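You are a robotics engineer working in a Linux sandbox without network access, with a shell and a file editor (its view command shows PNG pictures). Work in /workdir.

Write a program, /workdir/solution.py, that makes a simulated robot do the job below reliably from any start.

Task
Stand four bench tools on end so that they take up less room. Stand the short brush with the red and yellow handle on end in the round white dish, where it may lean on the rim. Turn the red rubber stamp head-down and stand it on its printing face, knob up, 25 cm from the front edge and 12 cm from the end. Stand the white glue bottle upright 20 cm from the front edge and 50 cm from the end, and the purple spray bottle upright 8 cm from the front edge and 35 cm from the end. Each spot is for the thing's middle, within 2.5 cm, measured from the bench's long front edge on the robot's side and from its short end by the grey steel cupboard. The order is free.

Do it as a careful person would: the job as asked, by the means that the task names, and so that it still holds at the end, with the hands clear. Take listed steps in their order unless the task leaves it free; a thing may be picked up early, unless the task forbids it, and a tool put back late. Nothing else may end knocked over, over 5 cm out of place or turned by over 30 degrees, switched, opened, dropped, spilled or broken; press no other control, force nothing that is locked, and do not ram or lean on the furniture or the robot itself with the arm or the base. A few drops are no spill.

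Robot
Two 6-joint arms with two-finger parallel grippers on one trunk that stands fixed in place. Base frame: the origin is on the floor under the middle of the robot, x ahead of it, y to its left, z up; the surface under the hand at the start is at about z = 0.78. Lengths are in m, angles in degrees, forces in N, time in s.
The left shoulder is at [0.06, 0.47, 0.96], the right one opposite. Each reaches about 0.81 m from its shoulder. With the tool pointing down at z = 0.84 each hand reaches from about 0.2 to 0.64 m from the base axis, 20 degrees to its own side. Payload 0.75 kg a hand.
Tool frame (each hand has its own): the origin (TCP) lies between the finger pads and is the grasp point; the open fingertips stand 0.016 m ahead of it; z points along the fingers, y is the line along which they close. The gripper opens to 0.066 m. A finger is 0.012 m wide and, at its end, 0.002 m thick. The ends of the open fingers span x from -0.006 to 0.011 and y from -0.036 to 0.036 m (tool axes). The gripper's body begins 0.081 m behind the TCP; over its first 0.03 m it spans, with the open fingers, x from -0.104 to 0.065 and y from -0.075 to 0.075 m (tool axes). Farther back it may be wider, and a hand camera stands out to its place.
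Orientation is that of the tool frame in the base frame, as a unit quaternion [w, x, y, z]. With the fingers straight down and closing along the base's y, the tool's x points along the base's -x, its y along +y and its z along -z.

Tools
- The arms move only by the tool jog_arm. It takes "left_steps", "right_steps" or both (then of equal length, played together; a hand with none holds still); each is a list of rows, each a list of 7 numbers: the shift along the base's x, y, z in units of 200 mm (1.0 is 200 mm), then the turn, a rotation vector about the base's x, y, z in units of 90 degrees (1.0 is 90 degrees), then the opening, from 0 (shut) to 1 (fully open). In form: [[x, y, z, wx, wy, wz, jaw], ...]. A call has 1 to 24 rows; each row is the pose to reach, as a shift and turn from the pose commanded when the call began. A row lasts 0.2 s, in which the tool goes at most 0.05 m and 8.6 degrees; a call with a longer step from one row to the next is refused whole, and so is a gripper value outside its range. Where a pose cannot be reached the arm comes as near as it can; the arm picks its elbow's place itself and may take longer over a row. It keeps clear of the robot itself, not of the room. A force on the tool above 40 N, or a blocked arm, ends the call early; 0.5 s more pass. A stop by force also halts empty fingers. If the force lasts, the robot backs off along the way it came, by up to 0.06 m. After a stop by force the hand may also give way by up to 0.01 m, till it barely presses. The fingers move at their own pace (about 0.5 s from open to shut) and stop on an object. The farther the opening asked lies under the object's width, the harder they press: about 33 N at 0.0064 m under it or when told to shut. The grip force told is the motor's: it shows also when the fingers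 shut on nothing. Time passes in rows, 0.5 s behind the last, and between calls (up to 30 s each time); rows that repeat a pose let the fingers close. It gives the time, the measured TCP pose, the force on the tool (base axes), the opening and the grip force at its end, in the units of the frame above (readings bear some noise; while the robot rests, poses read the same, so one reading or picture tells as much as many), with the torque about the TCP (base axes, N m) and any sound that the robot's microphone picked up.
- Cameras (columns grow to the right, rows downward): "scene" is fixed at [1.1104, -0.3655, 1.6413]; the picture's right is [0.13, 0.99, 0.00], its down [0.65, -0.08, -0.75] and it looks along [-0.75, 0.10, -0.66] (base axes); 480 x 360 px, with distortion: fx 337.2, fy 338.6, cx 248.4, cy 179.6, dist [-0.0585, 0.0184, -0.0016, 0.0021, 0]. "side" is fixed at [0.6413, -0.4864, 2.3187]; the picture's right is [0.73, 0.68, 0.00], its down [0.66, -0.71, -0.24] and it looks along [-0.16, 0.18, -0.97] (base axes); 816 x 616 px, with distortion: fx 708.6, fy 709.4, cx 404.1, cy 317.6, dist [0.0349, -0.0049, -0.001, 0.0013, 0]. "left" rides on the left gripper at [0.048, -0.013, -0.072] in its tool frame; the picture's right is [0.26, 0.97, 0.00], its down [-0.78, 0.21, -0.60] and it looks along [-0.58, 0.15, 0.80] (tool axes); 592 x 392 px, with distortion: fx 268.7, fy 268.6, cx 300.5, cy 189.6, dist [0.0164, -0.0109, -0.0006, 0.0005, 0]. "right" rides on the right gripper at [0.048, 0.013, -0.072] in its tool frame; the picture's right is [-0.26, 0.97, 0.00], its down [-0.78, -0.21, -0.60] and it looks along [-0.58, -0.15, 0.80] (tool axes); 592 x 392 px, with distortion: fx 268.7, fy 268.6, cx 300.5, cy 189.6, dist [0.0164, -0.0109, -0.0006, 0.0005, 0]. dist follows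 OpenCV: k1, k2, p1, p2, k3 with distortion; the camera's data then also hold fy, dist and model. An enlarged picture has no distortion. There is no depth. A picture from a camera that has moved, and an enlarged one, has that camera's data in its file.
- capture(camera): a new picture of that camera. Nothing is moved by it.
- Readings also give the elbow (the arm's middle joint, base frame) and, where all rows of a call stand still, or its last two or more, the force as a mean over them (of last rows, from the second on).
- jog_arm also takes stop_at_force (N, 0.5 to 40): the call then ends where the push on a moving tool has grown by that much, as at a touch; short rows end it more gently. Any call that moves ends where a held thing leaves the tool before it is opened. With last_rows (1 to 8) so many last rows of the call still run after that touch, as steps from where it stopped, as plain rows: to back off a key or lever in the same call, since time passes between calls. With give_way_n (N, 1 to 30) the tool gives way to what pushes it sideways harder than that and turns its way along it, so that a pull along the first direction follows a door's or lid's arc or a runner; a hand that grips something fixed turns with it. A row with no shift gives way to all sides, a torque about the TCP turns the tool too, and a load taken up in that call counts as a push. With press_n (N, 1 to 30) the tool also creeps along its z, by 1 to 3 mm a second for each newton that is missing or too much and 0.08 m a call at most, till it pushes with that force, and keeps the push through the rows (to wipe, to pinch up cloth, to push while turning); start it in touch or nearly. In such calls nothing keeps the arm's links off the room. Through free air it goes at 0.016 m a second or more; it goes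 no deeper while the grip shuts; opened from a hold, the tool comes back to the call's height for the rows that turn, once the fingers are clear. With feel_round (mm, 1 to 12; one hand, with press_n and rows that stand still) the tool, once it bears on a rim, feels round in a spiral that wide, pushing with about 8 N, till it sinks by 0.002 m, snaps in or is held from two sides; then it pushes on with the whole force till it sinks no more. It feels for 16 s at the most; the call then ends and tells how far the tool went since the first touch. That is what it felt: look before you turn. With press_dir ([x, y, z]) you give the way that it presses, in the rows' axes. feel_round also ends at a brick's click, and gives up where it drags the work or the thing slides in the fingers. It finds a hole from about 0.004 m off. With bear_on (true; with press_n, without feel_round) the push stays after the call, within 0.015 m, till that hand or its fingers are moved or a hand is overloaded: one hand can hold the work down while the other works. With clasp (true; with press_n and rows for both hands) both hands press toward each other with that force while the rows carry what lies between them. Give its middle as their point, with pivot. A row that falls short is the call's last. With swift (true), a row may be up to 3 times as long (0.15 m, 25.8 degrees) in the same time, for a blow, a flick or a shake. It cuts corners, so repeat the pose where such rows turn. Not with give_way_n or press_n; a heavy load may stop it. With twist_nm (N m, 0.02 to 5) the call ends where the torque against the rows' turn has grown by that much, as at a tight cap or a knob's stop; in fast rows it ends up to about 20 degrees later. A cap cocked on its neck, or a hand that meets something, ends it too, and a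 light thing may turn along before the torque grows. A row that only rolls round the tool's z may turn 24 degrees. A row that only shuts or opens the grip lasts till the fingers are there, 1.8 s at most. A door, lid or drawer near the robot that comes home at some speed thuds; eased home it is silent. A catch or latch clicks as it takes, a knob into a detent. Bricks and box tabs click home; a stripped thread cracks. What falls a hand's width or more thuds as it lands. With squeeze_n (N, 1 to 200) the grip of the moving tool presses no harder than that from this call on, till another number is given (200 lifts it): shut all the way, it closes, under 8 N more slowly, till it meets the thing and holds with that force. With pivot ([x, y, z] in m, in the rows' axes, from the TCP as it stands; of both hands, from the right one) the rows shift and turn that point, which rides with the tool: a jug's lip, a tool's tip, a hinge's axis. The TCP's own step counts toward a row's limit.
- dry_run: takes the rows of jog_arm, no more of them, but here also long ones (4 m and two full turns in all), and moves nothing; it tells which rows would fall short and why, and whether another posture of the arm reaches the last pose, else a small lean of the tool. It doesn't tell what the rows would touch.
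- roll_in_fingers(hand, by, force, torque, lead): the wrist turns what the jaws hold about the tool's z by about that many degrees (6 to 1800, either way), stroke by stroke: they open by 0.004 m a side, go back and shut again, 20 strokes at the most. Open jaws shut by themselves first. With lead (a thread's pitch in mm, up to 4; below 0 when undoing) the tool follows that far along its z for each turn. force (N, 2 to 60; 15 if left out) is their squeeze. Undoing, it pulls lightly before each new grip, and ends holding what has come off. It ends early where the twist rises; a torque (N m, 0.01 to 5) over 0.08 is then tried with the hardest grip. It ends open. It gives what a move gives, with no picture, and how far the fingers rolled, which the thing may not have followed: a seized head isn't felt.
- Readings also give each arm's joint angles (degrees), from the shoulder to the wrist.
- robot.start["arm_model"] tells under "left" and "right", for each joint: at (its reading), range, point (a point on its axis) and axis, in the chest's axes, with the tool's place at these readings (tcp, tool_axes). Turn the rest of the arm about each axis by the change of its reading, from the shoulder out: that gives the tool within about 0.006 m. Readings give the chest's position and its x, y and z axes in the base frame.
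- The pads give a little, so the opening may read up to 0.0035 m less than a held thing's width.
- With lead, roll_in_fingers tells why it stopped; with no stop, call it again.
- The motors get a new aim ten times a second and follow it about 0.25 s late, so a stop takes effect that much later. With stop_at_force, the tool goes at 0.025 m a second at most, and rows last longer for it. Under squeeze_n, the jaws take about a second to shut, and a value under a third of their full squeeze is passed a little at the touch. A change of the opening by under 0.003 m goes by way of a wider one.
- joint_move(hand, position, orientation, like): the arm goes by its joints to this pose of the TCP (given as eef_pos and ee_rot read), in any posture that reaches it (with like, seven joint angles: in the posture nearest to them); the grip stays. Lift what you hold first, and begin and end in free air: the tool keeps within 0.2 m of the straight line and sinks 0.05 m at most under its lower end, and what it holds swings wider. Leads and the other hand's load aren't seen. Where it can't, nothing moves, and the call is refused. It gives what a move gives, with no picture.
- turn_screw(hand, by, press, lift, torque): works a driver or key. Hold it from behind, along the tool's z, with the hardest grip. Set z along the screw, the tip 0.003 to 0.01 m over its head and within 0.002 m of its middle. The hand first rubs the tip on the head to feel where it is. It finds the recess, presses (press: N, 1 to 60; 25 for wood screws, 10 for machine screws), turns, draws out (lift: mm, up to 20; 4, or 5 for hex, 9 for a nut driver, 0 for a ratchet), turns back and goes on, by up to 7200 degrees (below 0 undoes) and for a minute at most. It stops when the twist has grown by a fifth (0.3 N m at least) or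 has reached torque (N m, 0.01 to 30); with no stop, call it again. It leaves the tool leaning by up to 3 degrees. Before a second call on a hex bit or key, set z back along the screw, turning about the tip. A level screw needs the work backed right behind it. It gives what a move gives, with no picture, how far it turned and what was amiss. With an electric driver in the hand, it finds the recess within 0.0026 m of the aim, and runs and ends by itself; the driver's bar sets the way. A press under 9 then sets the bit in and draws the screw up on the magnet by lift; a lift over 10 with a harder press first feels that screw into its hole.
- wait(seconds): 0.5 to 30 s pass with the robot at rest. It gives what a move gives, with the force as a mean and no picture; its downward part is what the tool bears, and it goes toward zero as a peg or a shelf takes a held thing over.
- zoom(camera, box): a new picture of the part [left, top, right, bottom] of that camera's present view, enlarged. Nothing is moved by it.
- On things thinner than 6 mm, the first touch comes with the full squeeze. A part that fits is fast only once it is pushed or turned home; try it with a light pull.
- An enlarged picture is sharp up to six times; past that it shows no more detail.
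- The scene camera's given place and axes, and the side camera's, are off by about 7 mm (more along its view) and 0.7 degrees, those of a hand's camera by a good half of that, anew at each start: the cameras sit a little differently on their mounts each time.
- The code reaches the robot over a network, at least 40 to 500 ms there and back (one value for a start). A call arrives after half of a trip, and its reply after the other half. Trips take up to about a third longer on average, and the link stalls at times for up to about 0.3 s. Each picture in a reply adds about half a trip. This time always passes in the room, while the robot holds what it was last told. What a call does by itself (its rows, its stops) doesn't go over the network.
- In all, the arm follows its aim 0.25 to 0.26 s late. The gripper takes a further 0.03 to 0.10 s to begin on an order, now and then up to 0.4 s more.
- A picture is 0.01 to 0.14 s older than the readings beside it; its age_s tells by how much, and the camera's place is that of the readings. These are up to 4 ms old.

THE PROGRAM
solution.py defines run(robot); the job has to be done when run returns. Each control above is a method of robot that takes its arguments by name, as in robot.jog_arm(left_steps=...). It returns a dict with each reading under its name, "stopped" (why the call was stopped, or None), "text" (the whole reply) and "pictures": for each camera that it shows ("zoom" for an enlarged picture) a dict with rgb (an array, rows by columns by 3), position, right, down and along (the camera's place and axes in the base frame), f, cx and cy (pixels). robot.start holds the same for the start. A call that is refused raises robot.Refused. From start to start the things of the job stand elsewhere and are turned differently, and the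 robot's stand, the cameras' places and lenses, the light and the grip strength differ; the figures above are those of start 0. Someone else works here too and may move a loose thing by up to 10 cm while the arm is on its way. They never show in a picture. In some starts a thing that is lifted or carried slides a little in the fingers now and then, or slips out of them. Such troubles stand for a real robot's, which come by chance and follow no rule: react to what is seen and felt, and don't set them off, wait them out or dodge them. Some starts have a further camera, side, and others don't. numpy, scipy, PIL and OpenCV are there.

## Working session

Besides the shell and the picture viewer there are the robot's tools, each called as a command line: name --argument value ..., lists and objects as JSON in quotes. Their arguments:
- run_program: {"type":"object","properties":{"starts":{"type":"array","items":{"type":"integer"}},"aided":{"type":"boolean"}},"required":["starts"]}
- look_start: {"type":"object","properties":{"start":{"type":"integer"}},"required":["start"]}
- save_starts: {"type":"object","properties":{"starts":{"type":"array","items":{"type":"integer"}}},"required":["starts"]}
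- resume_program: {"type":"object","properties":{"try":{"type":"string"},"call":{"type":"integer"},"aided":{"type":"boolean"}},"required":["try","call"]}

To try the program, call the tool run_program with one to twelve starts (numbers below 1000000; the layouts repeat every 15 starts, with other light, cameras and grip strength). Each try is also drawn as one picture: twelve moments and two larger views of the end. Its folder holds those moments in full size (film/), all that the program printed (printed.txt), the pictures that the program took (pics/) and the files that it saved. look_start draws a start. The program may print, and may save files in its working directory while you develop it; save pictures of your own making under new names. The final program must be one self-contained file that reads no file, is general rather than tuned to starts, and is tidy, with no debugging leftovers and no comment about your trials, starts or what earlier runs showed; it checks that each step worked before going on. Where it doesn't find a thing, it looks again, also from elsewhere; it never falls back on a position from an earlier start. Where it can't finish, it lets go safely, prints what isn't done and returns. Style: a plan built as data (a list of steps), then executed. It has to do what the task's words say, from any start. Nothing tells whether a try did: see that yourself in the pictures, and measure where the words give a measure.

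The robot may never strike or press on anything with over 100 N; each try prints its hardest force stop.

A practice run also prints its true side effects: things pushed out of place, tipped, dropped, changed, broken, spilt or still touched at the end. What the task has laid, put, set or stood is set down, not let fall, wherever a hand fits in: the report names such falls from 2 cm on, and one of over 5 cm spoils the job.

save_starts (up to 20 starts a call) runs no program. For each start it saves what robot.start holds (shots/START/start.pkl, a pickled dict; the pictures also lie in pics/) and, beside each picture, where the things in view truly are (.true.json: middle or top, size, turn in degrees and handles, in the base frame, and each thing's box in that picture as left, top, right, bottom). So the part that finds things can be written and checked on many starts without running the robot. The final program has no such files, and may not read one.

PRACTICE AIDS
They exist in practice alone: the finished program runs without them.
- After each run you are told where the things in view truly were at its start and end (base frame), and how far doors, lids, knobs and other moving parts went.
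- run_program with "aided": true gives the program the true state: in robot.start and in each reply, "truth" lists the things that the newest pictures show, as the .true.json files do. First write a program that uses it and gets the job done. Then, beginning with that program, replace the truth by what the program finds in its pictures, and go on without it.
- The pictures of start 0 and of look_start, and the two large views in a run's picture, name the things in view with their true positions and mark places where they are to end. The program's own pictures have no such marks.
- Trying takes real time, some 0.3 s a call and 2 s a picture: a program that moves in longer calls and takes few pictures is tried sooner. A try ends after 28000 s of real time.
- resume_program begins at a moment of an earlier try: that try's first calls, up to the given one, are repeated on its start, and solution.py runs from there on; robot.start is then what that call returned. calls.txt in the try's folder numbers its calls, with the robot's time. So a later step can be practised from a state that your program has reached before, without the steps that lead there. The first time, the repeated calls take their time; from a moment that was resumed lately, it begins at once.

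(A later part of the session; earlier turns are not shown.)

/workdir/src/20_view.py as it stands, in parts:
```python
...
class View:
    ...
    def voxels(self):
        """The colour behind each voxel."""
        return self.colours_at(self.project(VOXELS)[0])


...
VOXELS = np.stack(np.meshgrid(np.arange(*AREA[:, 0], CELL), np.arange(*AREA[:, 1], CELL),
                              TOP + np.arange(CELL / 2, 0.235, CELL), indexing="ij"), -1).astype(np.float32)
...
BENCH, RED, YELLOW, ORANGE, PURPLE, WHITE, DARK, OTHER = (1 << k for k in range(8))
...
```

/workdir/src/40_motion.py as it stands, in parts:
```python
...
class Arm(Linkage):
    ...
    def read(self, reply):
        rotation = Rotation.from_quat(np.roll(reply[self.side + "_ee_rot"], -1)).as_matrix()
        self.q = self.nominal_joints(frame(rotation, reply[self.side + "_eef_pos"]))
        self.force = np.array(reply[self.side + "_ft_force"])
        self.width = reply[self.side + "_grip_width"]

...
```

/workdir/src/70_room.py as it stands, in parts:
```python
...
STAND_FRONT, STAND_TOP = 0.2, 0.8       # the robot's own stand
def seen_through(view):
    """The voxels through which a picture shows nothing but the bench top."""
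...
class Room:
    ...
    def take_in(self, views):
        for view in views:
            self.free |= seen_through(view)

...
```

```bash
cd /workdir; cat src/30_arm.py src/40_motion.py
```

```text
# --------------------------------------------------------------------------------------- arms

UPPER_ARM, FOREARM, HAND = (0.0596, 0, 0.3), (0, 0, 0.3), (0, 0, 0.1997)
# The wrist stays bent one way, clear of its straight pose, and all joints clear of their stops.
JOINT_LOW = np.array([-60, -60, 24, -168, 14, -168]) * DEG
JOINT_HIGH = np.array([120, 66, 165, 168, 120, 168]) * DEG
PARK = np.array([-20, -30, 90, 0, 100, 0]) * DEG
OPENING = 0.066

# The errors of an arm, as one vector, and how large they are expected to be.
OFFSET, SAG, BASE, MOUNT, PLAY = (slice(k, k + 6) for k in range(0, 30, 6))
ERROR_SPREAD = np.r_[[3 * DEG] * 6, [3 * DEG] * 6, [0.003] * 3, [0.15 * DEG] * 3,
                     [0.003] * 3, [0.4 * DEG] * 3, [0.15 * DEG] * 6]


class Linkage:
    """The kinematics of one arm, and the errors by which the true arm differs from its readings."""

    def __init__(self, start, side):
        model = start["arm_model"][side]
        self.shoulder = shift(np.add(start["chest position"], model["point"][1]))
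        self.up = Z * np.sign(model["axis"][0][2])
        tool = frame(Rotation.from_matrix(np.transpose(model["tool_axes"])).as_matrix(), start[side + "_eef_pos"])
        self.mount = inverse(tool) @ View(side, start["pictures"][side]).pose
        self.errors = np.zeros(len(ERROR_SPREAD))
        self.covariance = np.diag(ERROR_SPREAD ** 2)

    def links(self, q):
        """The frames that the six joints carry; the last is the tool's."""
        frames, pose = [], self.shoulder
        for k, (reach, axis) in enumerate([((0, 0, 0), self.up), ((0, 0, 0), Y), (UPPER_ARM, Y),
                                           (FOREARM, self.up), ((0, 0, 0), Y), (HAND, self.up)]):
            pose = pose @ shift(reach) @ turn(axis, q[..., k])
            frames.append(pose)
        return frames

    def nominal(self, q):
        return self.links(q)[-1]

    def nominal_joints(self, tool):
        """The joint angles of a tool pose; NaN where it is out of reach."""
        wrist = (inverse(self.shoulder) @ tool @ shift(np.negative(HAND)))[..., :3, 3]
        upper, fore = np.linalg.norm(UPPER_ARM), FOREARM[2]
        crook = np.arctan2(UPPER_ARM[0], UPPER_ARM[2])
        cosine = ((wrist ** 2).sum(-1) - upper ** 2 - fore ** 2) / (2 * upper * fore)
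        bend = np.arccos(np.where(abs(cosine) < 1, cosine, np.nan))
        swing = np.arctan2(wrist[..., 1], wrist[..., 0])
        lean = (np.arctan2(np.hypot(wrist[..., 0], wrist[..., 1]), wrist[..., 2])
                - np.arctan2(fore * np.sin(bend), upper + fore * np.cos(bend)) - crook)
        rest = turn(Y, -(lean + bend + crook)) @ turn(Z, -swing) @ tool
        sign = self.up[2]
        return np.stack([sign * swing, lean, bend + crook,
                         sign * np.arctan2(rest[..., 1, 2], rest[..., 0, 2]),
                         np.arccos(np.clip(rest[..., 2, 2], -1, 1)),
                         sign * np.arctan2(rest[..., 2, 1], -rest[..., 2, 0])], -1)

    def readings(self, view):
        """The joint angles at which a picture of the hand's camera was taken."""
        return self.nominal_joints(view.pose @ inverse(self.mount))

    def levers(self, q):
        """The lever by which the hand's weight pulls at each joint."""
        links = self.links(q)
        middle = placed(links[-1], np.array([[-0.015, 0, -0.12]]))[..., 0, :]
        axes = (self.up, Y, Y, self.up, Y, self.up)
        return np.stack([np.cross(middle - link[..., :3, 3], link[..., :3, :3] @ axis)[..., 2]
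                         for link, axis in zip(links, axes)], -1)

    def _bias(self, q, errors):
        return errors[OFFSET] + errors[PLAY] + errors[SAG] * self.levers(q)

    def _base(self, errors):
        return self.shoulder @ twist(errors[BASE]) @ inverse(self.shoulder)

    def tool(self, q, errors=None):
        """The true tool pose at these readings."""
        errors = self.errors if errors is None else errors
        return self._base(errors) @ self.nominal(q + self._bias(q, errors))

    def camera(self, q, errors=None):
        errors = self.errors if errors is None else errors
        return self.tool(q, errors) @ self.mount @ twist(errors[MOUNT])

    def joints(self, tool):
        """The readings at which the tool truly has this pose; NaN where it cannot."""
        true = self.nominal_joints(inverse(self._base(self.errors)) @ tool)
        q = true - self._bias(true - self.errors[OFFSET], self.errors)
        allowed = ((q > JOINT_LOW) & (q < JOINT_HIGH)).all(-1, keepdims=True)
        return np.where(allowed, q, np.nan)

    def forget_play(self, share):
        """The play in the joints changes as they move."""
        keep = np.ones(len(self.errors))
        keep[PLAY] = np.sqrt(1 - share)
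        self.errors *= keep
        self.covariance = self.covariance * np.outer(keep, keep) + np.diag((1 - keep ** 2) * ERROR_SPREAD ** 2)

    def expect_camera(self, q):
        """The hand camera's pose, and how it depends on the errors."""
        pose = self.camera(q)
        return pose, jacobian(lambda e: difference(self.camera(q, e), pose), self.errors)

    def learn(self, q, match):
        """Takes in a measured pose of the hand camera."""
        pose, slope = self.expect_camera(q)
        expected = slope @ self.covariance @ slope.T
        gain = self.covariance @ slope.T @ inverse(expected)
        self.errors += gain @ difference(match.pose, pose)
        self.covariance -= gain @ (expected - inverse(inverse(expected) + match.information)) @ gain.T



# The joints are soft: each trails its aim by its friction, and droops under the hand's weight.
FRICTION = np.array([0.2, 0.95, 0.4, 0.3, 0.3, 0.2]) * DEG
DROOP = np.array([0, 3, 0.3, 5, 4.5, 0]) * DEG


class Arm(Linkage):
    """One arm: what it reads, what it was last told, and the ways to move it."""

    def __init__(self, robot, side):
        super().__init__(robot.start, side)
        self.robot, self.side, self.jaw = robot, side, 1.0
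        self.read(robot.start)
        self.lead = np.zeros(6)         # by which the aims must lead further, as under a load
        self.aim = self.aim_for(self.q)

    def read(self, reply):
        rotation = Rotation.from_quat(np.roll(reply[self.side + "_ee_rot"], -1)).as_matrix()
        self.q = self.nominal_joints(frame(rotation, reply[self.side + "_eef_pos"]))
        self.force = np.array(reply[self.side + "_ft_force"])
        self.width = reply[self.side + "_grip_width"]

    @property
    def pose(self):
        return self.tool(self.q)

    def aim_for(self, q):
        return q + self.lead - DROOP * self.levers(q)

    def send(self, aims, **options):
        """Plays joint aims, one a row."""
        for first in range(0, len(aims), 18):
            part = aims[first:first + 18]
            steps = difference(self.nominal(part), self.nominal(self.aim)) / np.repeat([0.2, 90 * DEG], 3)
            rows = [step + [self.jaw] for step in steps.tolist()]
            reply = self.robot.jog_arm(**{self.side + "_steps": rows}, **options)
            self.read(reply)
            self.aim = self.q if reply["stopped"] else part[-1]
            if reply["stopped"]:
                raise Trouble(reply["stopped"])

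    def glide(self, path, pace=1.0, free=True):
        """Takes the joints gently through a path of readings; free says that nothing is touched."""
        path = np.vstack([self.q, path])
        push = FRICTION * np.clip(np.diff(path, axis=0) / (0.05 * DEG), -1, 1)
        corners = np.stack([self.aim_for(path[:-1]) + push, self.aim_for(path[1:]) + push], 1).reshape(-1, 6)
        fine = np.vstack([np.linspace(a, b, int(abs(b - a).max() / DEG) + 2)
                          for a, b in zip([self.aim, *corners], corners)])
        poses = self.nominal(fine)
        distance, angle = apart(poses[1:], poses[:-1])
        rows = np.r_[0, np.cumsum(np.maximum(distance / 0.045, angle / (8 * DEG)))] / pace
        eased = rows[-1] * np.sin(np.linspace(0, np.pi / 2, int(rows[-1] * np.pi / 2) + 2)[1:]) ** 2
        self.send(np.stack([np.interp([*eased, rows[-1]], rows, joint) for joint in fine.T], -1))
        if free:
            lag = self.aim - self.aim_for(self.q)
            slid = (abs(self.q - path[0]) > 0.15 * DEG) & (abs(push[-1]) == FRICTION)
            self.lead += np.where(slid, lag - push[-1], lag - np.clip(lag, -FRICTION, FRICTION))

    def line(self, start, end):
        """The readings along a straight way of the tool."""
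        distance, angle = apart(end, start)
        return self.joints(between(start, end, int(max(distance / 0.015, angle / (4 * DEG))) + 2))

    def slide(self, pose, pace=0.4, free=True):
        """Moves the tool straight to a pose."""
        path = self.line(self.pose, pose)[1:]
        if np.isnan(path).any():
            raise Trouble("the pose is out of reach")
        self.glide(path, pace, free)

    def settle(self, pose, tries=3):
        """Brings the tool to a pose as exactly as it goes."""
        for _ in range(tries):
            distance, angle = apart(self.pose, pose)
            if distance < 0.0012 and angle < 0.6 * DEG:
                break
            self.slide(pose)
```

```bash
cd /workdir; cat src/50_calibrate.py src/70_room.py
```

```text
# -------------------------------------------------------------------------------- calibration

CAMERA_SPREAD = np.r_[[0.007] * 3, [0.7 * DEG] * 3]     # how far a fixed camera's given pose is off


@dataclass
class Station:
    """The pictures that one camera took from one place."""
    views: list
    arm: Linkage = None
    q: np.ndarray = None

    def __post_init__(self):
        self.given = self.pose = self.views[0].pose
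        self.specks = find_specks(self.views[0])
        for view in self.views[1:]:
            self.specks = self.specks.joined(find_specks(view), self.given)


def link_up(stations):
    """Lays the specks of all stations on those of the first; returns the stations that fit."""
    marks, linked = stations[0].specks.marks(stations[0].pose), stations[:1]
    first_error = np.diag(np.r_[[0.012] * 3, [0.7 * DEG] * 3] ** 2)
    for station in stations[1:] * 2:
        if any(station is other for other in linked):
            continue
        guess, covariance = station.given, np.diag(CAMERA_SPREAD ** 2)
        if station.arm:
            guess, slope = station.arm.expect_camera(station.q)
            covariance = slope @ station.arm.covariance @ slope.T
        match = match_specks(station.specks, marks, guess, covariance + first_error, least=12)
        if match:
            station.pose = match.pose
            linked.append(station)
            marks = np.vstack([marks, np.delete(station.specks.marks(match.pose), match.specks, 0)])
    return linked


def calibrate(stations, arms):
    """Finds the camera poses and arm errors with which all pictures show each speck in one place.

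    Returns the stations that could be used, and the specks as landmarks.
    """
    stations = link_up(stations)
    shared = PLAY.start * len(arms)
    scale = np.concatenate([ERROR_SPREAD[:PLAY.start]] * len(arms)
                           + [ERROR_SPREAD[PLAY] if station.arm else CAMERA_SPREAD for station in stations])
    spread = np.concatenate([station.specks.spread / (station.pose[2, 3] - TOP) for station in stations])
    counts = [len(station.specks.signs) for station in stations]

    def cameras(x):
        errors = dict(zip(arms, np.split((x * scale)[:shared], len(arms))))
        return [station.arm.camera(station.q, np.r_[errors[station.arm], own]) if station.arm
                else nudged(station.given, own)
                for station, own in zip(stations, (x * scale)[shared:].reshape(-1, 6))]

    def sightings(poses):
        return np.vstack([station.specks.marks(pose) for station, pose in zip(stations, poses)])

    def scatter(x):
        """The landmarks, and how far each sighting is off."""
        poses = cameras(x)
        points, noise = sightings(poses), spread * np.repeat([pose[2, 3] - TOP for pose in poses], counts)
        weight = trust / noise ** 2
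        marks = np.stack([np.bincount(names, weight * p) / np.bincount(names, weight) for p in points.T], -1)
        return marks, (points - marks[names])[:, :2] / noise[:, None]

    x, poses = np.zeros(len(scale)), [station.pose for station in stations]
    for _ in range(2):
        names = fclusterdata(sightings(poses), 0.003, "distance", method="average") - 1
        trust = np.ones(len(names))
        for step in range(5):
            if step > 1:
                trust = 1 / (1 + (scatter(x)[1] ** 2).sum(1) / 2)
            slope = (jacobian(lambda at: scatter(at)[1], x) * np.sqrt(trust)[:, None, None]).reshape(-1, len(x))
            miss = (scatter(x)[1] * np.sqrt(trust)[:, None]).ravel()
            covariance = inverse(slope.T @ slope + np.eye(len(x)))
            x -= covariance @ (slope.T @ miss + x)
        poses = cameras(x)
    for station, pose in zip(stations, poses):
        station.pose = pose
        for view in station.views:
            view.pose = pose
    for arm, own in zip(arms, np.split(np.arange(shared), len(arms))):
        arm.errors[:PLAY.start] = (x * scale)[own]
        arm.covariance[:PLAY.start, :PLAY.start] = (covariance * np.outer(scale, scale))[np.ix_(own, own)]
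    return stations, scatter(x)[0][np.bincount(names) > 1]


def find_bench(views):
    """The frame in the bench's near corner: x runs from the front edge, -y from the short end."""
    rims = {0: [], 1: []}
    for view in views:
        plan = view.sample(view.rgb, FLOOR_PLAN)
        off = tints(cv2.GaussianBlur(plan, (0, 0), 1)) - view.tint
        top = (abs(off[..., 0]) < 0.16) & (abs(off[..., 1]) < 0.15) & (off[..., 2] > -0.65)
        beyond = (off[..., 2] < -0.65) & plan.any(-1)
        for axis, outward in ((0, -1), (1, 1)):
            step = np.logical_and.reduce([np.roll(beyond if k > 0 else top, -k * outward, axis)
                                          for k in (-12, -6, -3, 0, 1, 3, 6, 12)])
            points = FLOOR_PLAN[step]
            # Seen from outside, the bench's side would pass for its top.
            rims[axis].append(points[(points - view.pose[:3, 3])[:, axis] * outward > 0.02, :2])
    best = None
    for yaw in np.arange(-20, 20, 0.2) * DEG:
        votes, corner = 0, np.zeros(3)
        for axis, points in rims.items():
            across = np.vstack(points) @ turn(Z, yaw)[:2, axis]
            tally, levels = np.histogram(across, 2000, (-1, 1))
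            tally = ndimage.gaussian_filter1d(tally.astype(float), 1.5)
            votes, corner[axis] = votes + tally.max(), levels[tally.argmax()] + MM / 2
        if best is None or votes > best[0]:
            best = votes, turn(Z, yaw) @ shift(corner + TOP * Z)
    return best[1]


# --------------------------------------------------------------------------------------- room

STAND_FRONT, STAND_TOP = 0.2, 0.8       # the robot's own stand


def seen_through(view):
    """The voxels through which a picture shows nothing but the bench top."""
    off = tints(cv2.GaussianBlur(view.rgb, (0, 0), 1.5)) - view.tint.astype(np.float32)
    plain = (cv2.inRange(off, (-0.05, -0.045, -0.45), (0.12, 0.06, 0.3)) > 0) & (view.colours == BENCH)
    gaps = ndimage.label(~plain)[0]
    plain |= np.bincount(gaps.ravel())[gaps] < 60
    return pick(shrunk(plain, 2), view.project(VOXELS)[0])


def filled(shape, pose):
    """The voxels that a thing takes up."""
    taken = np.zeros(VOXELS.shape[:3], bool)
    ends = cells(placed(pose, shape.corners))
    box = tuple(slice(max(low, 0), max(high + 1, 0)) for low, high in zip(ends.min(0), ends.max(0)))
    points = placed(inverse(pose), VOXELS[box])
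    taken[box] = np.any([piece.holds(points, CELL / 3) for piece in shape.pieces], axis=0)
    return taken


class Room:
    """The bench, and how high whatever else stands on it may be, from all the pictures taken in."""

    def __init__(self, views):
        self.bench = find_bench(views)
        self.inward = (placed(inverse(self.bench), VOXELS[:, :, 0])[..., :2] * (1, -1)).min(-1)
        self.free = np.zeros(VOXELS.shape[:3], bool)
        self.take_in(views)

    def take_in(self, views):
        for view in views:
            self.free |= seen_through(view)

    def discount(self, shape, pose):
        """Nothing else stands where a known thing does."""
        self.free[ndimage.binary_dilation(filled(shape, pose).any(2), iterations=2)] = True

    def clutter(self):
        """The voxels that may be taken by what stands on the bench."""
        taken = ~self.free & (self.inward > 0)[..., None]
        feet = ndimage.binary_opening(taken[..., :3].any(2) & (self.inward > 0.025), np.ones((2, 2)))
        near = ndimage.distance_transform_edt(~feet) * CELL < 0.022
        begun = np.logical_or.accumulate(taken & (VOXELS[..., 2] < TOP + 0.08), axis=2)
        ended = np.logical_or.accumulate(begun & ~taken, axis=2)
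        return ~ended & (near & begun.any(2))[..., None]
```

```bash
cd /workdir; cat src/60_shapes.py; cat dev/lib.py dev/rec.py dev/x_survey.py dev/mk.py
```

```text
# ------------------------------------------------------------------------------------- shapes

class Piece:
    """A convex part of a thing, spanned by level rings: (z, half length, half width[, x]) in mm."""

    def __init__(self, colours, *rings, y=0, square=2):
        angles = np.arange(24) * 15 * DEG
        outline = np.c_[np.cos(angles), np.sin(angles), 0 * angles]
        outline = np.sign(outline) * abs(outline) ** (2 / square)
        self.colours = colours
        self.corners = MM * np.vstack([outline * (length, width, 0) + (sum(x), y, z) for z, length, width, *x in rings])
        self.middle = self.corners.mean(0)
        self.faces = ConvexHull(self.corners).equations

    def holds(self, points, margin=0.0):
        return (points @ self.faces[:, :3].T + self.faces[:, 3] <= margin).all(-1)


class Shape:
    """A kind of thing. Standing as it should, it has its foot at the origin and its z axis up."""

    def __init__(self, name, pieces, downs):
        self.name, self.pieces = name, pieces
        self.corners = np.vstack([piece.corners for piece in pieces])
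        self.palette = np.array([0] + [piece.colours for piece in pieces], np.uint8)
        self.height = self.corners[:, 2].max()
        self.middle = self.height / 2 * Z
        self.rests = [self.resting(down) for down in downs]

    def resting(self, down):
        """Its pose on the bench, over the base's origin, with this direction of its own downward."""
        pose = frame(Rotation.align_vectors([-Z], [down])[0].as_matrix()) @ shift(-self.middle)
        return shift((TOP - placed(pose, self.corners)[:, 2].min()) * Z) @ pose

    def centre(self, pose):
        return pose[..., :3, :3] @ self.middle + pose[..., :3, 3]


NEUTRAL = WHITE | DARK | OTHER
SHADED_WHITE = NEUTRAL | BENCH      # low white walls take on the colour of the bench
BRUSH = Shape("brush", [
    Piece(YELLOW, (3, 17, 5), (8, 20, 5), (46, 20, 5), (56, 17, 5), y=-5, square=5),
    Piece(YELLOW | ORANGE | DARK | OTHER, (0, 17, 5), (46, 17, 5), y=5, square=6),
    Piece(RED, (56, 16.5, 5), (82, 12.5, 5), y=-5, square=4),
    Piece(RED, (82, 12.5, 5), (108, 14, 5), (116, 13.5, 5), y=-5, square=4),
    Piece(YELLOW, (116, 13.5, 5), (127, 11, 5), (132, 6, 4), y=-5, square=4),
], downs=[-Z, -Y, Y + 0.1 * Z, X + 0.06 * Z, -X + 0.06 * Z])
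STAMP = Shape("stamp", [
    Piece(RED, (0, 29, 14), (3, 29, 14), square=12),
    Piece(NEUTRAL | RED, (3, 30, 15), (29, 30, 15), square=12),
    Piece(RED, (29, 10, 10), (47, 9, 9)),
    Piece(RED, (47, 9, 9), (53, 13.5, 13.5), (60, 15.5, 15.5), (67, 13, 13), (72, 5, 5)),
], downs=[-Z, Y, X + 0.45 * Z])
GLUE = Shape("glue bottle", [
    Piece(SHADED_WHITE | PURPLE, (0, 31, 19), (5, 33, 21), (88, 33, 21), square=2.5),
    Piece(WHITE, (88, 32.5, 20.5), (98, 31.5, 20), (130, 11, 11), square=2.2),
    Piece(PURPLE, (132, 14.3, 14.3), (148, 14.3, 14.3), (151, 8, 8)),
    Piece(PURPLE, (151, 6.5, 6.5), (175, 3.5, 3.5)),
], downs=[-Z, Y])
SPRAY = Shape("spray bottle", [
    Piece(PURPLE | NEUTRAL | ORANGE, (0, 39, 23), (5, 41, 25), (80, 41, 25), square=2.2),
    Piece(PURPLE, (80, 40, 24), (95, 35, 21.5), (138, 12.5, 12.5)),
    Piece(PURPLE, (138, 12.5, 12.5), (163, 12.5, 12.5)),
    Piece(ORANGE, (163, 16, 16), (182, 16, 16)),
    Piece(ORANGE | NEUTRAL, (182, 10.5, 10.5), (197, 10.5, 10.5)),
    Piece(WHITE, (197, 41.5, 12.5, -2.5), (220, 35, 12.5, -8), (225, 31, 10, -11), square=8),
    Piece(WHITE, (182, 3, 11, 39), (197, 9, 12.5, 30), square=8),
    Piece(ORANGE | YELLOW, (206, 6.5, 7.5, -51), (222, 6.5, 7.5, -51), square=8),
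    Piece(ORANGE, (156, 3, 5, -43), (197, 5, 5, -38), square=8),
], downs=[-Z, Y + 0.05 * Z, -Y + 0.05 * Z])
DISH = Shape("dish", [
    Piece(SHADED_WHITE, (0, 40, 40), (40, 43.5, 43.5)),
    Piece(WHITE, (40, 44.5, 44.5), (46, 44, 44)),
], downs=[-Z])
DISH_FLOOR, DISH_RADIUS = 0.008, 0.036


def draw(shape, pose, view):
    """A picture of which piece should show where (0 for none), and the pieces' outlines in space."""
    canvas, outlines = np.zeros(view.colours.shape, np.uint8), {}
    ranges = np.linalg.norm(placed(pose, np.array([piece.middle for piece in shape.pieces])) - view.pose[:3, 3], axis=1)
    for k in np.argsort(-ranges):
        corners = shape.pieces[k].corners
        pixels, depth = view.project(placed(pose, corners))
        if depth.min() > 0.015:
            hull = cv2.convexHull(pixels.astype(np.float32), returnPoints=False)[:, 0]
            cv2.fillConvexPoly(canvas, np.rint(pixels[hull] * 16).astype(np.int32), int(k) + 1, shift=4)
            outlines[k + 1] = corners[hull]
    return canvas, outlines


def find_edges(shape, pose, view, reach):
    """Seeks the outlines of the pieces in a picture, up to reach from where the pose has them.

    Returns points of the shape, the directions in space in which their edges were sought, and
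    how far along these they were found (NaN for nowhere).
    """
    canvas, outlines = draw(shape, pose, view)
    palette = shape.palette
    points, ahead, owners = [np.zeros((0, 3))], [np.zeros((0, 3))], [np.zeros(0, int)]
    for owner, ring in outlines.items():
        if palette[owner] & BENCH:
            continue
        ring = np.vstack([ring, ring[:1]])
        along = np.r_[0, np.cumsum(np.linalg.norm(np.diff(ring, axis=0), axis=1))]
        marks = np.arange(0, along[-1] - 0.0005, 0.004)
        for points_, lead in ((points, 0), (ahead, 0.0005)):
            points_.append(np.stack([np.interp(marks + lead, along, part) for part in ring.T], -1))
        owners.append(np.full(len(marks), owner))
    points, owners = np.vstack(points), np.concatenate(owners)
    pixels, depth = view.project(placed(pose, points))
    tangent = view.project(placed(pose, np.vstack(ahead)))[0] - pixels
    normal = tangent[:, ::-1] * (1, -1) / (np.linalg.norm(tangent, axis=1, keepdims=True) + 1e-9)
    own = palette[owners]
    shows = ((pick(canvas, pixels - 1.5 * normal) == owners) & (pick(canvas, pixels + 1.5 * normal) != owners)
             & (palette[pick(canvas, pixels + 1.5 * normal)] & own == 0))
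    # Where a dark finger or arm is in front, or the picture ends, no edge is expected.
    shows &= view.colours_at(pixels - 1.5 * normal) & (own | ~np.uint8(DARK)) > 0
    points, pixels, depth, normal, own = (a[shows] for a in (points, pixels, depth, normal, own))

    step, window = 0.0005, 5
    offsets = np.arange(-reach / step - window, reach / step + window + 1) * step
    colours = view.colours_at(pixels[:, None] + (normal * view.focal / depth[:, None])[:, None] * offsets[:, None])
    inside = np.cumsum((colours & own[:, None]) > 0, axis=1)
    outside = np.cumsum((colours & ~own[:, None]) > 0, axis=1)
    contrast = (inside[:, window:-window] - inside[:, :-2 * window]
                + outside[:, 2 * window:] - outside[:, window:-window]) / (2 * window)
    offsets = offsets[window:-window] + step / 2
    best = (contrast - 0.08 * abs(offsets) / reach).argmax(1)
    gaps = np.where(contrast[np.arange(len(best)), best] > 0.85, offsets[best], np.nan)
    rays = (placed(pose, points) - view.pose[:3, 3]) @ view.pose[:3, :3] / depth[:, None]
    across = np.c_[normal, -(normal * rays[:, :2]).sum(1)] @ view.pose[:3, :3].T
    return points, across, gaps


@dataclass
class Sighting:
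    pose: np.ndarray
    edges: int                  # points of the outlines that lie on edges in the pictures
    share: float                # of the points that should
    bare: float                 # share of the thing's area in which the bench shows instead

    @property
    def sure(self):
        return self.edges > 25 and self.share > 0.4 and self.bare < 0.1


RESTING = np.array([0.02, 0.02, 0.0003, 0.3 * DEG, 0.3 * DEG, 20 * DEG])


def fit(shape, guess, views, spread=RESTING, axes=np.eye(3), reaches=(0.012, 0.008, 0.005, 0.003, 0.003)):
    """The pose near the guess at which the shape's outlines lie best on the pictures' edges.

    The thing may have shifted along, and turned about, the given axes by about the spread.
    """
    basis = np.kron(np.eye(2), axes) * spread
    x, pose = np.zeros(6), guess
    for reach in reaches:
        slopes, gaps = [], []
        for view in views:
            points, across, gap = find_edges(shape, pose, view, reach)
            arms = (points - shape.middle) @ pose[:3, :3].T
            slopes.append(np.c_[across, np.cross(arms, across)] @ basis)
            gaps.append(gap)
        slope, gaps = np.vstack(slopes), np.concatenate(gaps)
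        found, change = np.isfinite(gaps), np.zeros(6)
        slope, gap = slope[found], gaps[found]
        for _ in range(4):
            weight = 1 / (1 + ((gap - slope @ change) / (reach / 2)) ** 2) ** 2 / 0.004 ** 2
            change = np.linalg.solve(slope.T * weight @ slope + np.eye(6), slope.T * weight @ gap - x)
        x += change
        pose = nudged(guess @ shift(shape.middle), basis @ x) @ shift(-shape.middle)
    edges = int((abs(gap - slope @ change) < 0.002).sum())
    distinct = (shape.palette > 0) & (shape.palette & BENCH == 0)
    shown = np.concatenate([view.colours[distinct[draw(shape, pose, view)[0]]] for view in views])
    return Sighting(pose, edges, edges / max(len(gaps), 1), np.mean(np.r_[shown[shown > 0] == BENCH, True]))


def cells(points):
    return np.rint((points - VOXELS[0, 0, 0]) / CELL).astype(int)


def candidates(shape, views, allowed):
    """The resting poses, likeliest first, at which the pictures show the shape's colours."""
    voxels = np.stack([view.voxels for view in views])
    bench = (voxels == BENCH).sum(0, dtype=np.float32)
    pad = 28
    support = {piece.colours: np.pad(((voxels & piece.colours) > 0).sum(0, dtype=np.float32) - 3 * bench,
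                                     ((pad, pad), (pad, pad), (0, 0))).transpose(2, 0, 1).copy()
               for piece in shape.pieces if not piece.colours & BENCH}
    support[BENCH] = np.pad(bench[..., 0], pad)[None]
    rows, columns = allowed.shape
    found = []
    for rest in shape.rests:
        best, best_yaw = np.full(allowed.shape, -np.inf), np.zeros(allowed.shape)
        for yaw in np.arange(0, 360, 15) * DEG:
            pose, score = turn(Z, yaw) @ rest, np.zeros(allowed.shape, np.float32)
            probes = [(piece.colours, placed(pose, (0.75 * piece.corners + 0.25 * piece.middle)[::5]))
                      for piece in shape.pieces if piece.colours in support]
            outline = placed(pose, shape.corners)
            outline = outline[ConvexHull(outline[:, :2]).vertices] * (1, 1, 0)
            probes.append((BENCH, outline * (1 + 0.012 / np.linalg.norm(outline, axis=1, keepdims=True))))
            for colours, points in probes:
                spots = np.rint((points - (0, 0, TOP + CELL / 2)) / CELL).astype(int) + (pad, pad, 0)
                votes = sum(support[colours][max(k, 0), i:i + rows, j:j + columns] for i, j, k in spots)
                score += np.log1p(4 * np.maximum(votes, 0) / len(spots))
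            best_yaw[score > best], best = yaw, np.maximum(best, score)
        peaks = (best == ndimage.maximum_filter(best, 7)) & allowed & (best > 0)
        found += [(best[i, j], shift(VOXELS[i, j, 0] * (1, 1, 0)) @ turn(Z, best_yaw[i, j]) @ rest)
                  for i, j in zip(*np.nonzero(peaks))]
    return [pose for _, pose in sorted(found, key=lambda entry: -entry[0])]


def search(shape, views, allowed):
    """Finds a thing that rests on the bench; None if the pictures do not show it."""
    sightings = [fit(shape, pose, views) for pose in candidates(shape, views, allowed)[:5]]
    return max((s for s in sightings if s.sure), key=lambda s: s.share - 2 * s.bare, default=None)
"""loads the program's parts as one module namespace"""
import glob,sys,types,pickle,json,numpy as np,cv2
sys.path.insert(0,'/workdir')
np.set_printoptions(precision=3,suppress=True,linewidth=170)
def source(upto='99'): return ''.join(open(f).read() for f in sorted(glob.glob('/workdir/src/[0-9]*.py')) if f.split('/')[-1][:2]<=upto)
def program(upto='99'):
    m=types.ModuleType('prog'); sys.modules['prog']=m
    for f in sorted(glob.glob('/workdir/src/[0-9]*.py')):
        if f.split('/')[-1][:2]<=upto: exec(compile(open(f).read(),f,'exec'),m.__dict__)
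    return m
def record(run):
    d=pickle.load(open(f'/workdir/runs/{run}/rec.pkl','rb'))
    files=[f for f in sorted(glob.glob(f'/workdir/runs/{run}/pics/*.png'),key=lambda f:int(f.split('/')[-1].split('_')[0])) if '/000_' not in f]
    for i,(name,kw,r) in enumerate(d['log']):
        for c,p in r.get('pictures',{}).items():
            f=files.pop(0) if i else f'/workdir/runs/{run}/pics/000_{c}.png'; assert f.endswith(c+'.png'),(f,c)
            p['rgb']=cv2.imread(f)[:,:,::-1].copy()
    return d
class Still:
    def __init__(s,start): s.start=start
def truths(d):
    T={}
    for n,kw,r in d['log']:
        for t in r.get('truth') or []: T.setdefault(t['name'],t)
    return T
def survey(P,run,side=True):
    d=record(run); rob=Still(d['log'][0][2]); arms={s:P.Arm(rob,s) for s in ('left','right')}
    fixed={}; st=[]
    for n,kw,r in d['log']:
        if n=='zoom' and len(st)==0 and (side or kw['camera']!='side'): fixed.setdefault(kw['camera'],[]).append(P.View(kw['camera'],r['pictures']['zoom']))
        if n=='capture' and kw['camera'] in arms and len(st)<10:
            a=arms[kw['camera']]; v=P.View(a.side,r['pictures'][a.side]); st.append(P.Station([v],a,a.readings(v)))
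    return d,arms,[P.Station(v) for v in fixed.values()]+st
RUNS=[f.split('/')[-1] for f in sorted(glob.glob('/workdir/runs/009_*')+glob.glob('/workdir/runs/010_*'))]
def calibrated(P,run,side=True):
    d=record(run); c=pickle.load(open(f'/tmp/cal/{run}_{int(side)}.pkl','rb')); views=[]; cams=[]; n=0
    for name,kw,r in d['log']:
        if name=='zoom' and (side or kw['camera']!='side'):
            v=P.View(kw['camera'],r['pictures']['zoom'])
            if kw['camera'] not in cams: cams.append(kw['camera'])
            v.pose=c['poses'][cams.index(kw['camera'])]; views.append(v)
        if name=='capture':
            v=P.View(kw['camera'],r['pictures'][kw['camera']]); v.pose=c['poses'][len(cams)+n]; n+=1; views.append(v)
    return d,c,views
NAMES={'brush':'suede brush','stamp':'pre-inked stamp','glue bottle':'glue bottle','spray bottle':'shoe cleaner spray','dish':'dipping dish'}
def overlay(P,shape,pose,v,half=None,size=300,labels=False):
    c,z=v.project(shape.centre(pose)[None]); c=c[0]
    if z[0]<0.03 or (c<0).any() or (c>v.size).any(): return None
    h=(half or shape.height*0.6+0.02)*v.focal[0]/z[0]; s=size/(2*h)
    M=np.array([[s,0,size/2-s*c[0]],[0,s,size/2-s*c[1]]])
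    src=v.rgb[:,:,::-1].copy()
    if labels:
        lut=np.zeros((256,3),np.uint8)
        for k,col in {1:(120,150,200),2:(0,0,255),4:(0,255,255),8:(0,140,255),16:(200,0,140),32:(255,255,255),64:(40,40,40),128:(0,120,0)}.items(): lut[k]=col
        src=lut[v.colours]
    im=cv2.warpAffine(src,M,(size,size),flags=cv2.INTER_CUBIC)
    pts,ac,gap=P.find_edges(shape,pose,v,0.004)
    if len(pts):
        px=v.project(P.placed(pose,pts))[0]@M[:,:2].T+M[:,2]
        for p,g in zip(px,gap): cv2.circle(im,tuple(map(int,np.rint(p))),1,(0,255,0) if abs(g)<0.002 else (255,255,0) if np.isfinite(g) else (255,0,0),-1)
    return im


# ---- development recorder
import pickle as _pickle, time as _time
class _Recorder:
    def __init__(self, robot):
        self.robot, self.Refused, self.start = robot, robot.Refused, robot.start
        self.log = [('start', {}, self._slim(robot.start))]
        self.truth = {t['name']: t for t in robot.start.get('truth', []) or []}
    def _slim(self, r):
        r = dict(r); r['pictures'] = {c: {k: v for k, v in p.items() if k != 'rgb'} for c, p in r.get('pictures', {}).items()}
        return r
    def __getattr__(self, name):
        def call(**kw):
            try: r = getattr(self.robot, name)(**kw)
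            except self.Refused as e:
                self.log.append((name, kw, {'refused': str(e)})); raise
            self.log.append((name, kw, self._slim(r)))
            for t in r.get('truth', []) or []: self.truth[t['name']] = dict(t, call=len(self.log) - 1)
            return r
        return call
    def save(self, **extra):
        _pickle.dump(dict(log=self.log, **extra), open('rec.pkl', 'wb'))

SURVEY = np.array([[80, 35, 40, -50, 105, -155], [80, -20, 115, -55, 90, -55], [15, 20, 75, 65, 105, 30],
                   [20, 30, 50, 50, 105, 100], [75, 30, 45, -25, 80, 155]]) * DEG
def tiles(robot, cam):
    v = View(cam, robot.start['pictures'][cam])
    for y0, y1 in ((-0.45, -0.1), (-0.17, 0.17), (0.1, 0.45)):
        pts = np.array([[x, y, TOP] for x in (0.18, 0.62) for y in (y0, y1)])
        p = np.clip(v.project(pts)[0], 0, v.size)
        lo, hi = p.min(0), p.max(0)
        if (hi - lo).min() > 20: robot.zoom(camera=cam, box=[int(lo[0]), int(lo[1]), int(hi[0]), int(hi[1])])
def run(robot):
    robot = _Recorder(robot); lag = []
    arms = [Arm(robot, s) for s in ('left', 'right')]
    try:
        for a in arms:
            a.glide([a.q - np.array([0, 20, 0, 0, 0, 0]) * DEG, PARK])
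        for cam in ('scene', 'side'):
            if cam in robot.start['pictures']: tiles(robot, cam)
        for a in arms:
            for q in SURVEY:
                a.glide([(a.q + q) / 2 - np.array([0, 8, 8, 0, 0, 0]) * DEG, q]); robot.capture(camera=a.side); lag.append(('far', difference(a.pose, a.tool(q))))
            q = np.array([50, 15, 60, 20, 80, 30]) * DEG; a.glide([q]); T = a.tool(q); lag.append(('far', difference(a.pose, T)))
            for d in ([0, 0, 0], [0, 0, -.04], [0, 0, -.043], [0, 0, -.046], [0, 0, -.03], [0, 0, 0], [.003, 0, 0], [.003, .003, 0]):
                a.slide(shift(d) @ T); lag.append((str(d), difference(a.pose, shift(d) @ T)))
            a.glide([PARK])
    finally:
        robot.save(lag=lag)
"""python3 dev/mk.py upto tail.py : builds solution.py from the parts, the recorder and a tail"""
import sys; from dev.lib import source
open('/workdir/solution.py','w').write(source(sys.argv[1])+''.join(open(f).read() for f in sys.argv[2:]))
```

```bash
cd /workdir; cat /tmp/r2.py; cat /tmp/f3.py; cat mos.py; ls runs; cat shots/0/pics/*scene.true.json | head -80
```

```text
from dev.lib import *
from mos import mosaic
from scipy import ndimage
P=program('70'); ims=[]; poses=pickle.load(open('/tmp/cal/things1.pkl','rb'))
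for run,side in (('009_start1',True),('010_start21',False),('010_start28',False),('010_start18',False),('010_start24',True),('010_start25',False)):
        d,c,views=calibrated(P,run,side); R=P.Room(views)
        for sh in (P.BRUSH,P.STAMP,P.GLUE,P.SPRAY,P.DISH): R.discount(sh,poses[run,sh.name])
        occ=R.clutter()
        h=(occ*np.arange(1,occ.shape[2]+1)).max(2)*5
        im=cv2.applyColorMap(np.uint8(h/235*255),cv2.COLORMAP_TURBO); im[h==0]=0
        for sh in (P.BRUSH,P.STAMP,P.GLUE,P.SPRAY,P.DISH): im[P.filled(sh,poses[run,sh.name]).any(2)]=(150,150,150)
        im[(R.inward<0)&(h==0)]=50
        im=cv2.resize(im,None,fx=4,fy=4,interpolation=0)
        for i in range(3,h.shape[0],8):
            for j in range(3,h.shape[1],8):
                if 0<h[i,j]<230: cv2.putText(im,str(h[i,j]),(j*4-8,i*4+4),0,0.33,(255,255,255))
        ims.append(im[40:500])
mosaic(ims,'v/a.png',2,920,460,['']*6)
# platform
d,c,views=calibrated(P,'009_start1'); ims=[]
s0=d['log'][0][2]['pictures']; vs=[P.View(k,s0[k]) for k in ('scene','side')]; vs[0].pose=c['poses'][0]; vs[1].pose=c['poses'][1]
for z in (0.76,0.78,0.80,0.82,0.84):
    G=np.stack(np.broadcast_arrays(np.arange(0.1,0.26,0.001)[:,None],np.arange(-0.8,0.8,0.001),z),-1).astype(np.float32)
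    a,b=[np.clip(v.sample(v.rgb,G).mean(-1)*2.5,0,255).astype(np.uint8) for v in vs]; ims.append(np.dstack([a,b,a]))
cv2.imwrite('v/b.png',np.vstack(ims))
from dev.lib import *
P=program('60'); side=sys.argv[1]=='1'; out={}
for run in RUNS:
  d,c,views=calibrated(P,run,side); T=truths(d); allowed=np.ones(P.VOXELS.shape[:2],bool); line=run[4:]; e0=np.array(T['bench end']['top'])+[-0.17,0.24,0]
  for sh in (P.BRUSH,P.STAMP,P.GLUE,P.SPRAY,P.DISH):
    S=[P.fit(sh,p,views) for p in P.candidates(sh,views,allowed)[:5]]; k=int(np.argmax([s.share-2*s.bare for s in S])); s=S[k]
    tr=np.array(T[NAMES[sh.name]]['centre'])+([0.0085,0,0] if sh is P.SPRAY else 0)
    e=(sh.centre(s.pose)-tr)*1e3; out[run,sh.name]=s.pose
    line+=f' |{k} {e[0]:3.0f}{e[1]:3.0f} {s.share:.2f} {s.bare:.2f}/{max([o.share for o in S if o is not s]+[0]):.2f}'
  g=(P.placed(c['B'],np.array([[0.15,-0.3,0]]))[0]-e0-[0.15,-0.3,0])*1e3
  print(line,'| bench %3.0f%3.0f'%(g[0],g[1]),flush=True)
pickle.dump(out,open(f'/tmp/cal/things{int(side)}.pkl','wb'))
import cv2,numpy as np,sys
def mosaic(files,out,cols=3,w=600,h=450,labels=None):
    ims=[]
    for k,f in enumerate(files):
        im=cv2.imread(f) if isinstance(f,str) else f
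        s=min(w/im.shape[1],h/im.shape[0])
        im=cv2.resize(im,None,fx=s,fy=s,interpolation=cv2.INTER_AREA if s<1 else cv2.INTER_CUBIC)
        c=np.zeros((h,w,3),np.uint8); c[:im.shape[0],:im.shape[1]]=im[:h,:w]
        lab=labels[k] if labels else (f.split('/')[-1] if isinstance(f,str) else str(k))
        cv2.putText(c,lab,(5,16),0,0.5,(0,255,0),1)
        ims.append(c)
    while len(ims)%cols: ims.append(np.zeros((h,w,3),np.uint8))
    cv2.imwrite(out,np.vstack([np.hstack(ims[i:i+cols]) for i in range(0,len(ims),cols)]))
if __name__=='__main__':
    mosaic(sys.argv[5:],sys.argv[1],int(sys.argv[2]),int(sys.argv[3]),int(sys.argv[4]))
003_start0
005_start0
006_start0
007_start0
008_start0
009_start0
009_start1
009_start2
010_start18
010_start19
010_start20
010_start21
010_start22
010_start23
010_start24
010_start25
010_start26
010_start27
010_start28
010_start29
{"time_s": 0.0, "things": [{"name": "suede brush", "centre": [0.285, -0.028, 0.79], "size": [0.132, 0.04, 0.02], "yaw": 98.0, "tilt": 0, "foot_top_z": [0.78, 0.8], "box": [293, 189, 329, 205]}, {"name": "dip dish", "top": [0.413, -0.041, 0.788], "size": [0.058, 0.058], "yaw": -18.0}, {"name": "shoe cleaner spray", "centre": [0.298, 0.197, 0.892], "size": [0.099, 0.052, 0.225], "yaw": 0.0, "tilt": 0, "foot_top_z": [0.78, 1.005], "box": [363, 136, 395, 204]}, {"name": "bench end", "top": [0.37, 0.11, 0.78], "size": [0.4, 0.31], "yaw": -90.0}, {"name": "pre-inked stamp", "centre": [0.516, 0.121, 0.795], "size": [0.06, 0.03, 0.072], "yaw": -91.0, "tilt": 90, "foot_top_z": [0.78, 0.81], "box": [364, 230, 387, 254]}, {"name": "glue bottle", "centre": [0.321, -0.323, 0.867], "size": [0.066, 0.042, 0.175], "yaw": -21.0, "tilt": 0, "foot_top_z": [0.78, 0.955], "box": [221, 177, 236, 223]}, {"name": "packing strip",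 "top": [0.34, -0.47, 0.78], "size": [0.74, 0.25], "yaw": -90.0}, {"name": "shoe cleaner spray trigger", "centre": [0.267, 0.197, 0.96], "handles": [[0.26, 0.197, 0.955]], "moves": "turns", "axis": [0.0, -1.0, 0.0], "pivot": [0.271, 0.197, 0.983], "now": -0.0, "shut_open": [0.0, 20.0], "box": [375, 147, 380, 156]}, {"name": "solid toe form", "centre": [0.326, 0.12, 0.796], "size": [0.068, 0.097, 0.032], "yaw": -90.0, "tilt": 0, "foot_top_z": [0.78, 0.812], "box": [342, 190, 363, 213]}, {"name": "short end of the ankle strap", "centre": [0.511, -0.179, 0.866], "corners": [[0.535, -0.178, 0.839], [0.535, -0.178, 0.839], [0.495, -0.183, 0.892], [0.492, -0.188, 0.89]], "top_z": 0.892, "box": [280, 228, 287, 252]}, {"name": "short end of the ankle strap", "centre": [0.512, -0.267, 0.866], "corners": [[0.536, -0.268, 0.839], [0.536, -0.268, 0.839], [0.496, -0.269, 0.892], [0.492, -0.274, 0.89]], "top_z": 0.892, "box": [251, 232, 255, 256]}, {"name": "dipping dish", "centre": [0.413, -0.041, 0.803], "size": [0.09, 0.088, 0.046], "yaw": -18.0, "tilt": 0, "foot_top_z": [0.78, 0.826], "box": [304, 207, 333, 237]}, {"name": "ankle strap", "centre": [0.548, -0.212, 0.843], "corners": [[0.608, -0.195, 0.799], [0.612, -0.191, 0.797], [0.493, -0.198, 0.89], [0.497, -0.212, 0.883]], "top_z": 0.891, "box": [269, 228, 287, 283]}, {"name": "ankle strap", "centre": [0.544, -0.303, 0.841], "corners": [[0.611, -0.29, 0.797], [0.492, -0.284, 0.89], [0.494, -0.298, 0.883], [0.607, -0.294, 0.799]], "top_z": 0.891, "box": [238, 232, 251, 288]}, {"name": "silver left shoe ankle chain", "centre": [0.569, -0.219, 0.827], "moves": "turns", "axis": [0.82, 0.04, -0.57], "pivot": [0.532, -0.221, 0.859], "now": 0.0, "shut_open": [-70.0, 70.0], "box": [270, 247, 277, 283]}, {"name": "parcel scale tare button",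 "centre": [0.514, -0.07, 0.799], "handles": [[0.514, -0.07, 0.801]], "moves": "slides", "axis": [0.0, 0.0, -1.0], "now": -0.0, "shut_open": [0.0, 0.002], "box": [315, 246, 321, 252]}]}
```

View /workdir/start0/pics/000_scene.png

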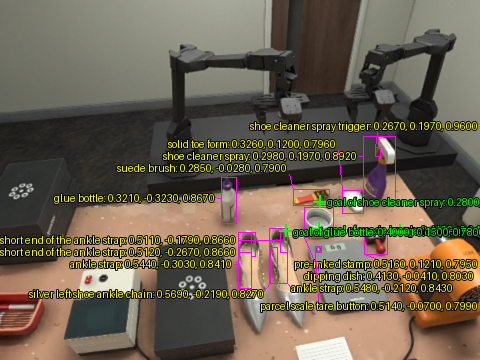

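View /workdir/start0/pics/000_side.png

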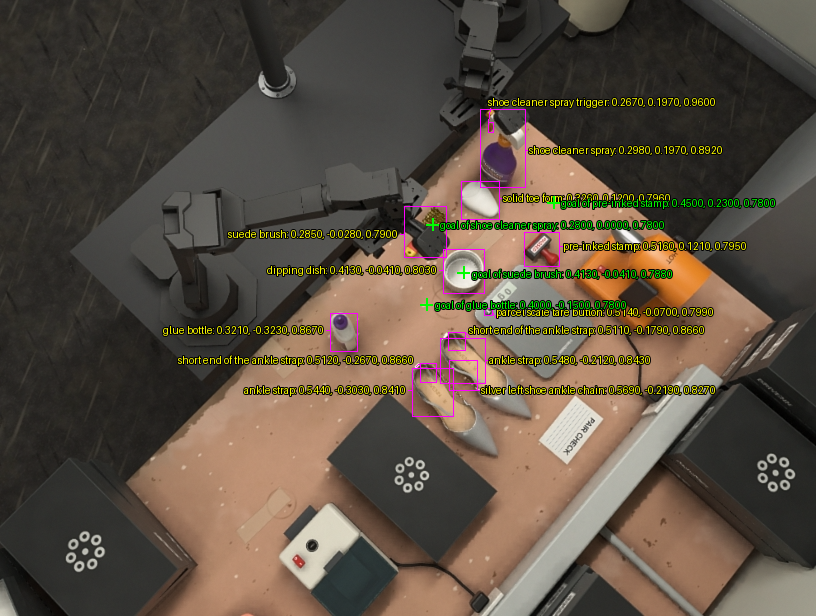

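```bash
cd /workdir; python3 - <<'E'
s=open('src/70_room.py').read()
s=s.replace("STAND_FRONT, STAND_TOP = 0.2, 0.8       # the robot's own stand","STAND_FRONT, STAND_TOP = 0.175, 0.835   # the robot's own stand")
s=s.replace('''        self.free = np.zeros(VOXELS.shape[:3], bool)
        self.take_in(views)
''','''        self.free = np.zeros(VOXELS.shape[:3], bool)
        self.votes = np.zeros(self.inward.shape, int)       # for and against a thing standing there
        self.take_in(views)
''')
s=s.replace('''            self.free |= seen_through(view)
''','''            self.free |= seen_through(view)
            self.votes += np.select([view.voxels[..., 0] == BENCH, view.voxels[..., 0] > 0], [-1, 2])
''')
s=s.replace("(self.inward > 0.025), np.ones((2, 2)))","(self.inward > 0.025) & (self.votes > 0), np.ones((2, 2)))")
open('src/70_room.py','w').write(s)
E
sed -i '/^# platform/,$d' /tmp/r2.py; time python3 /tmp/r2.py
```

```text
real	0m28.996s
user	0m27.225s
sys	0m2.365s
```

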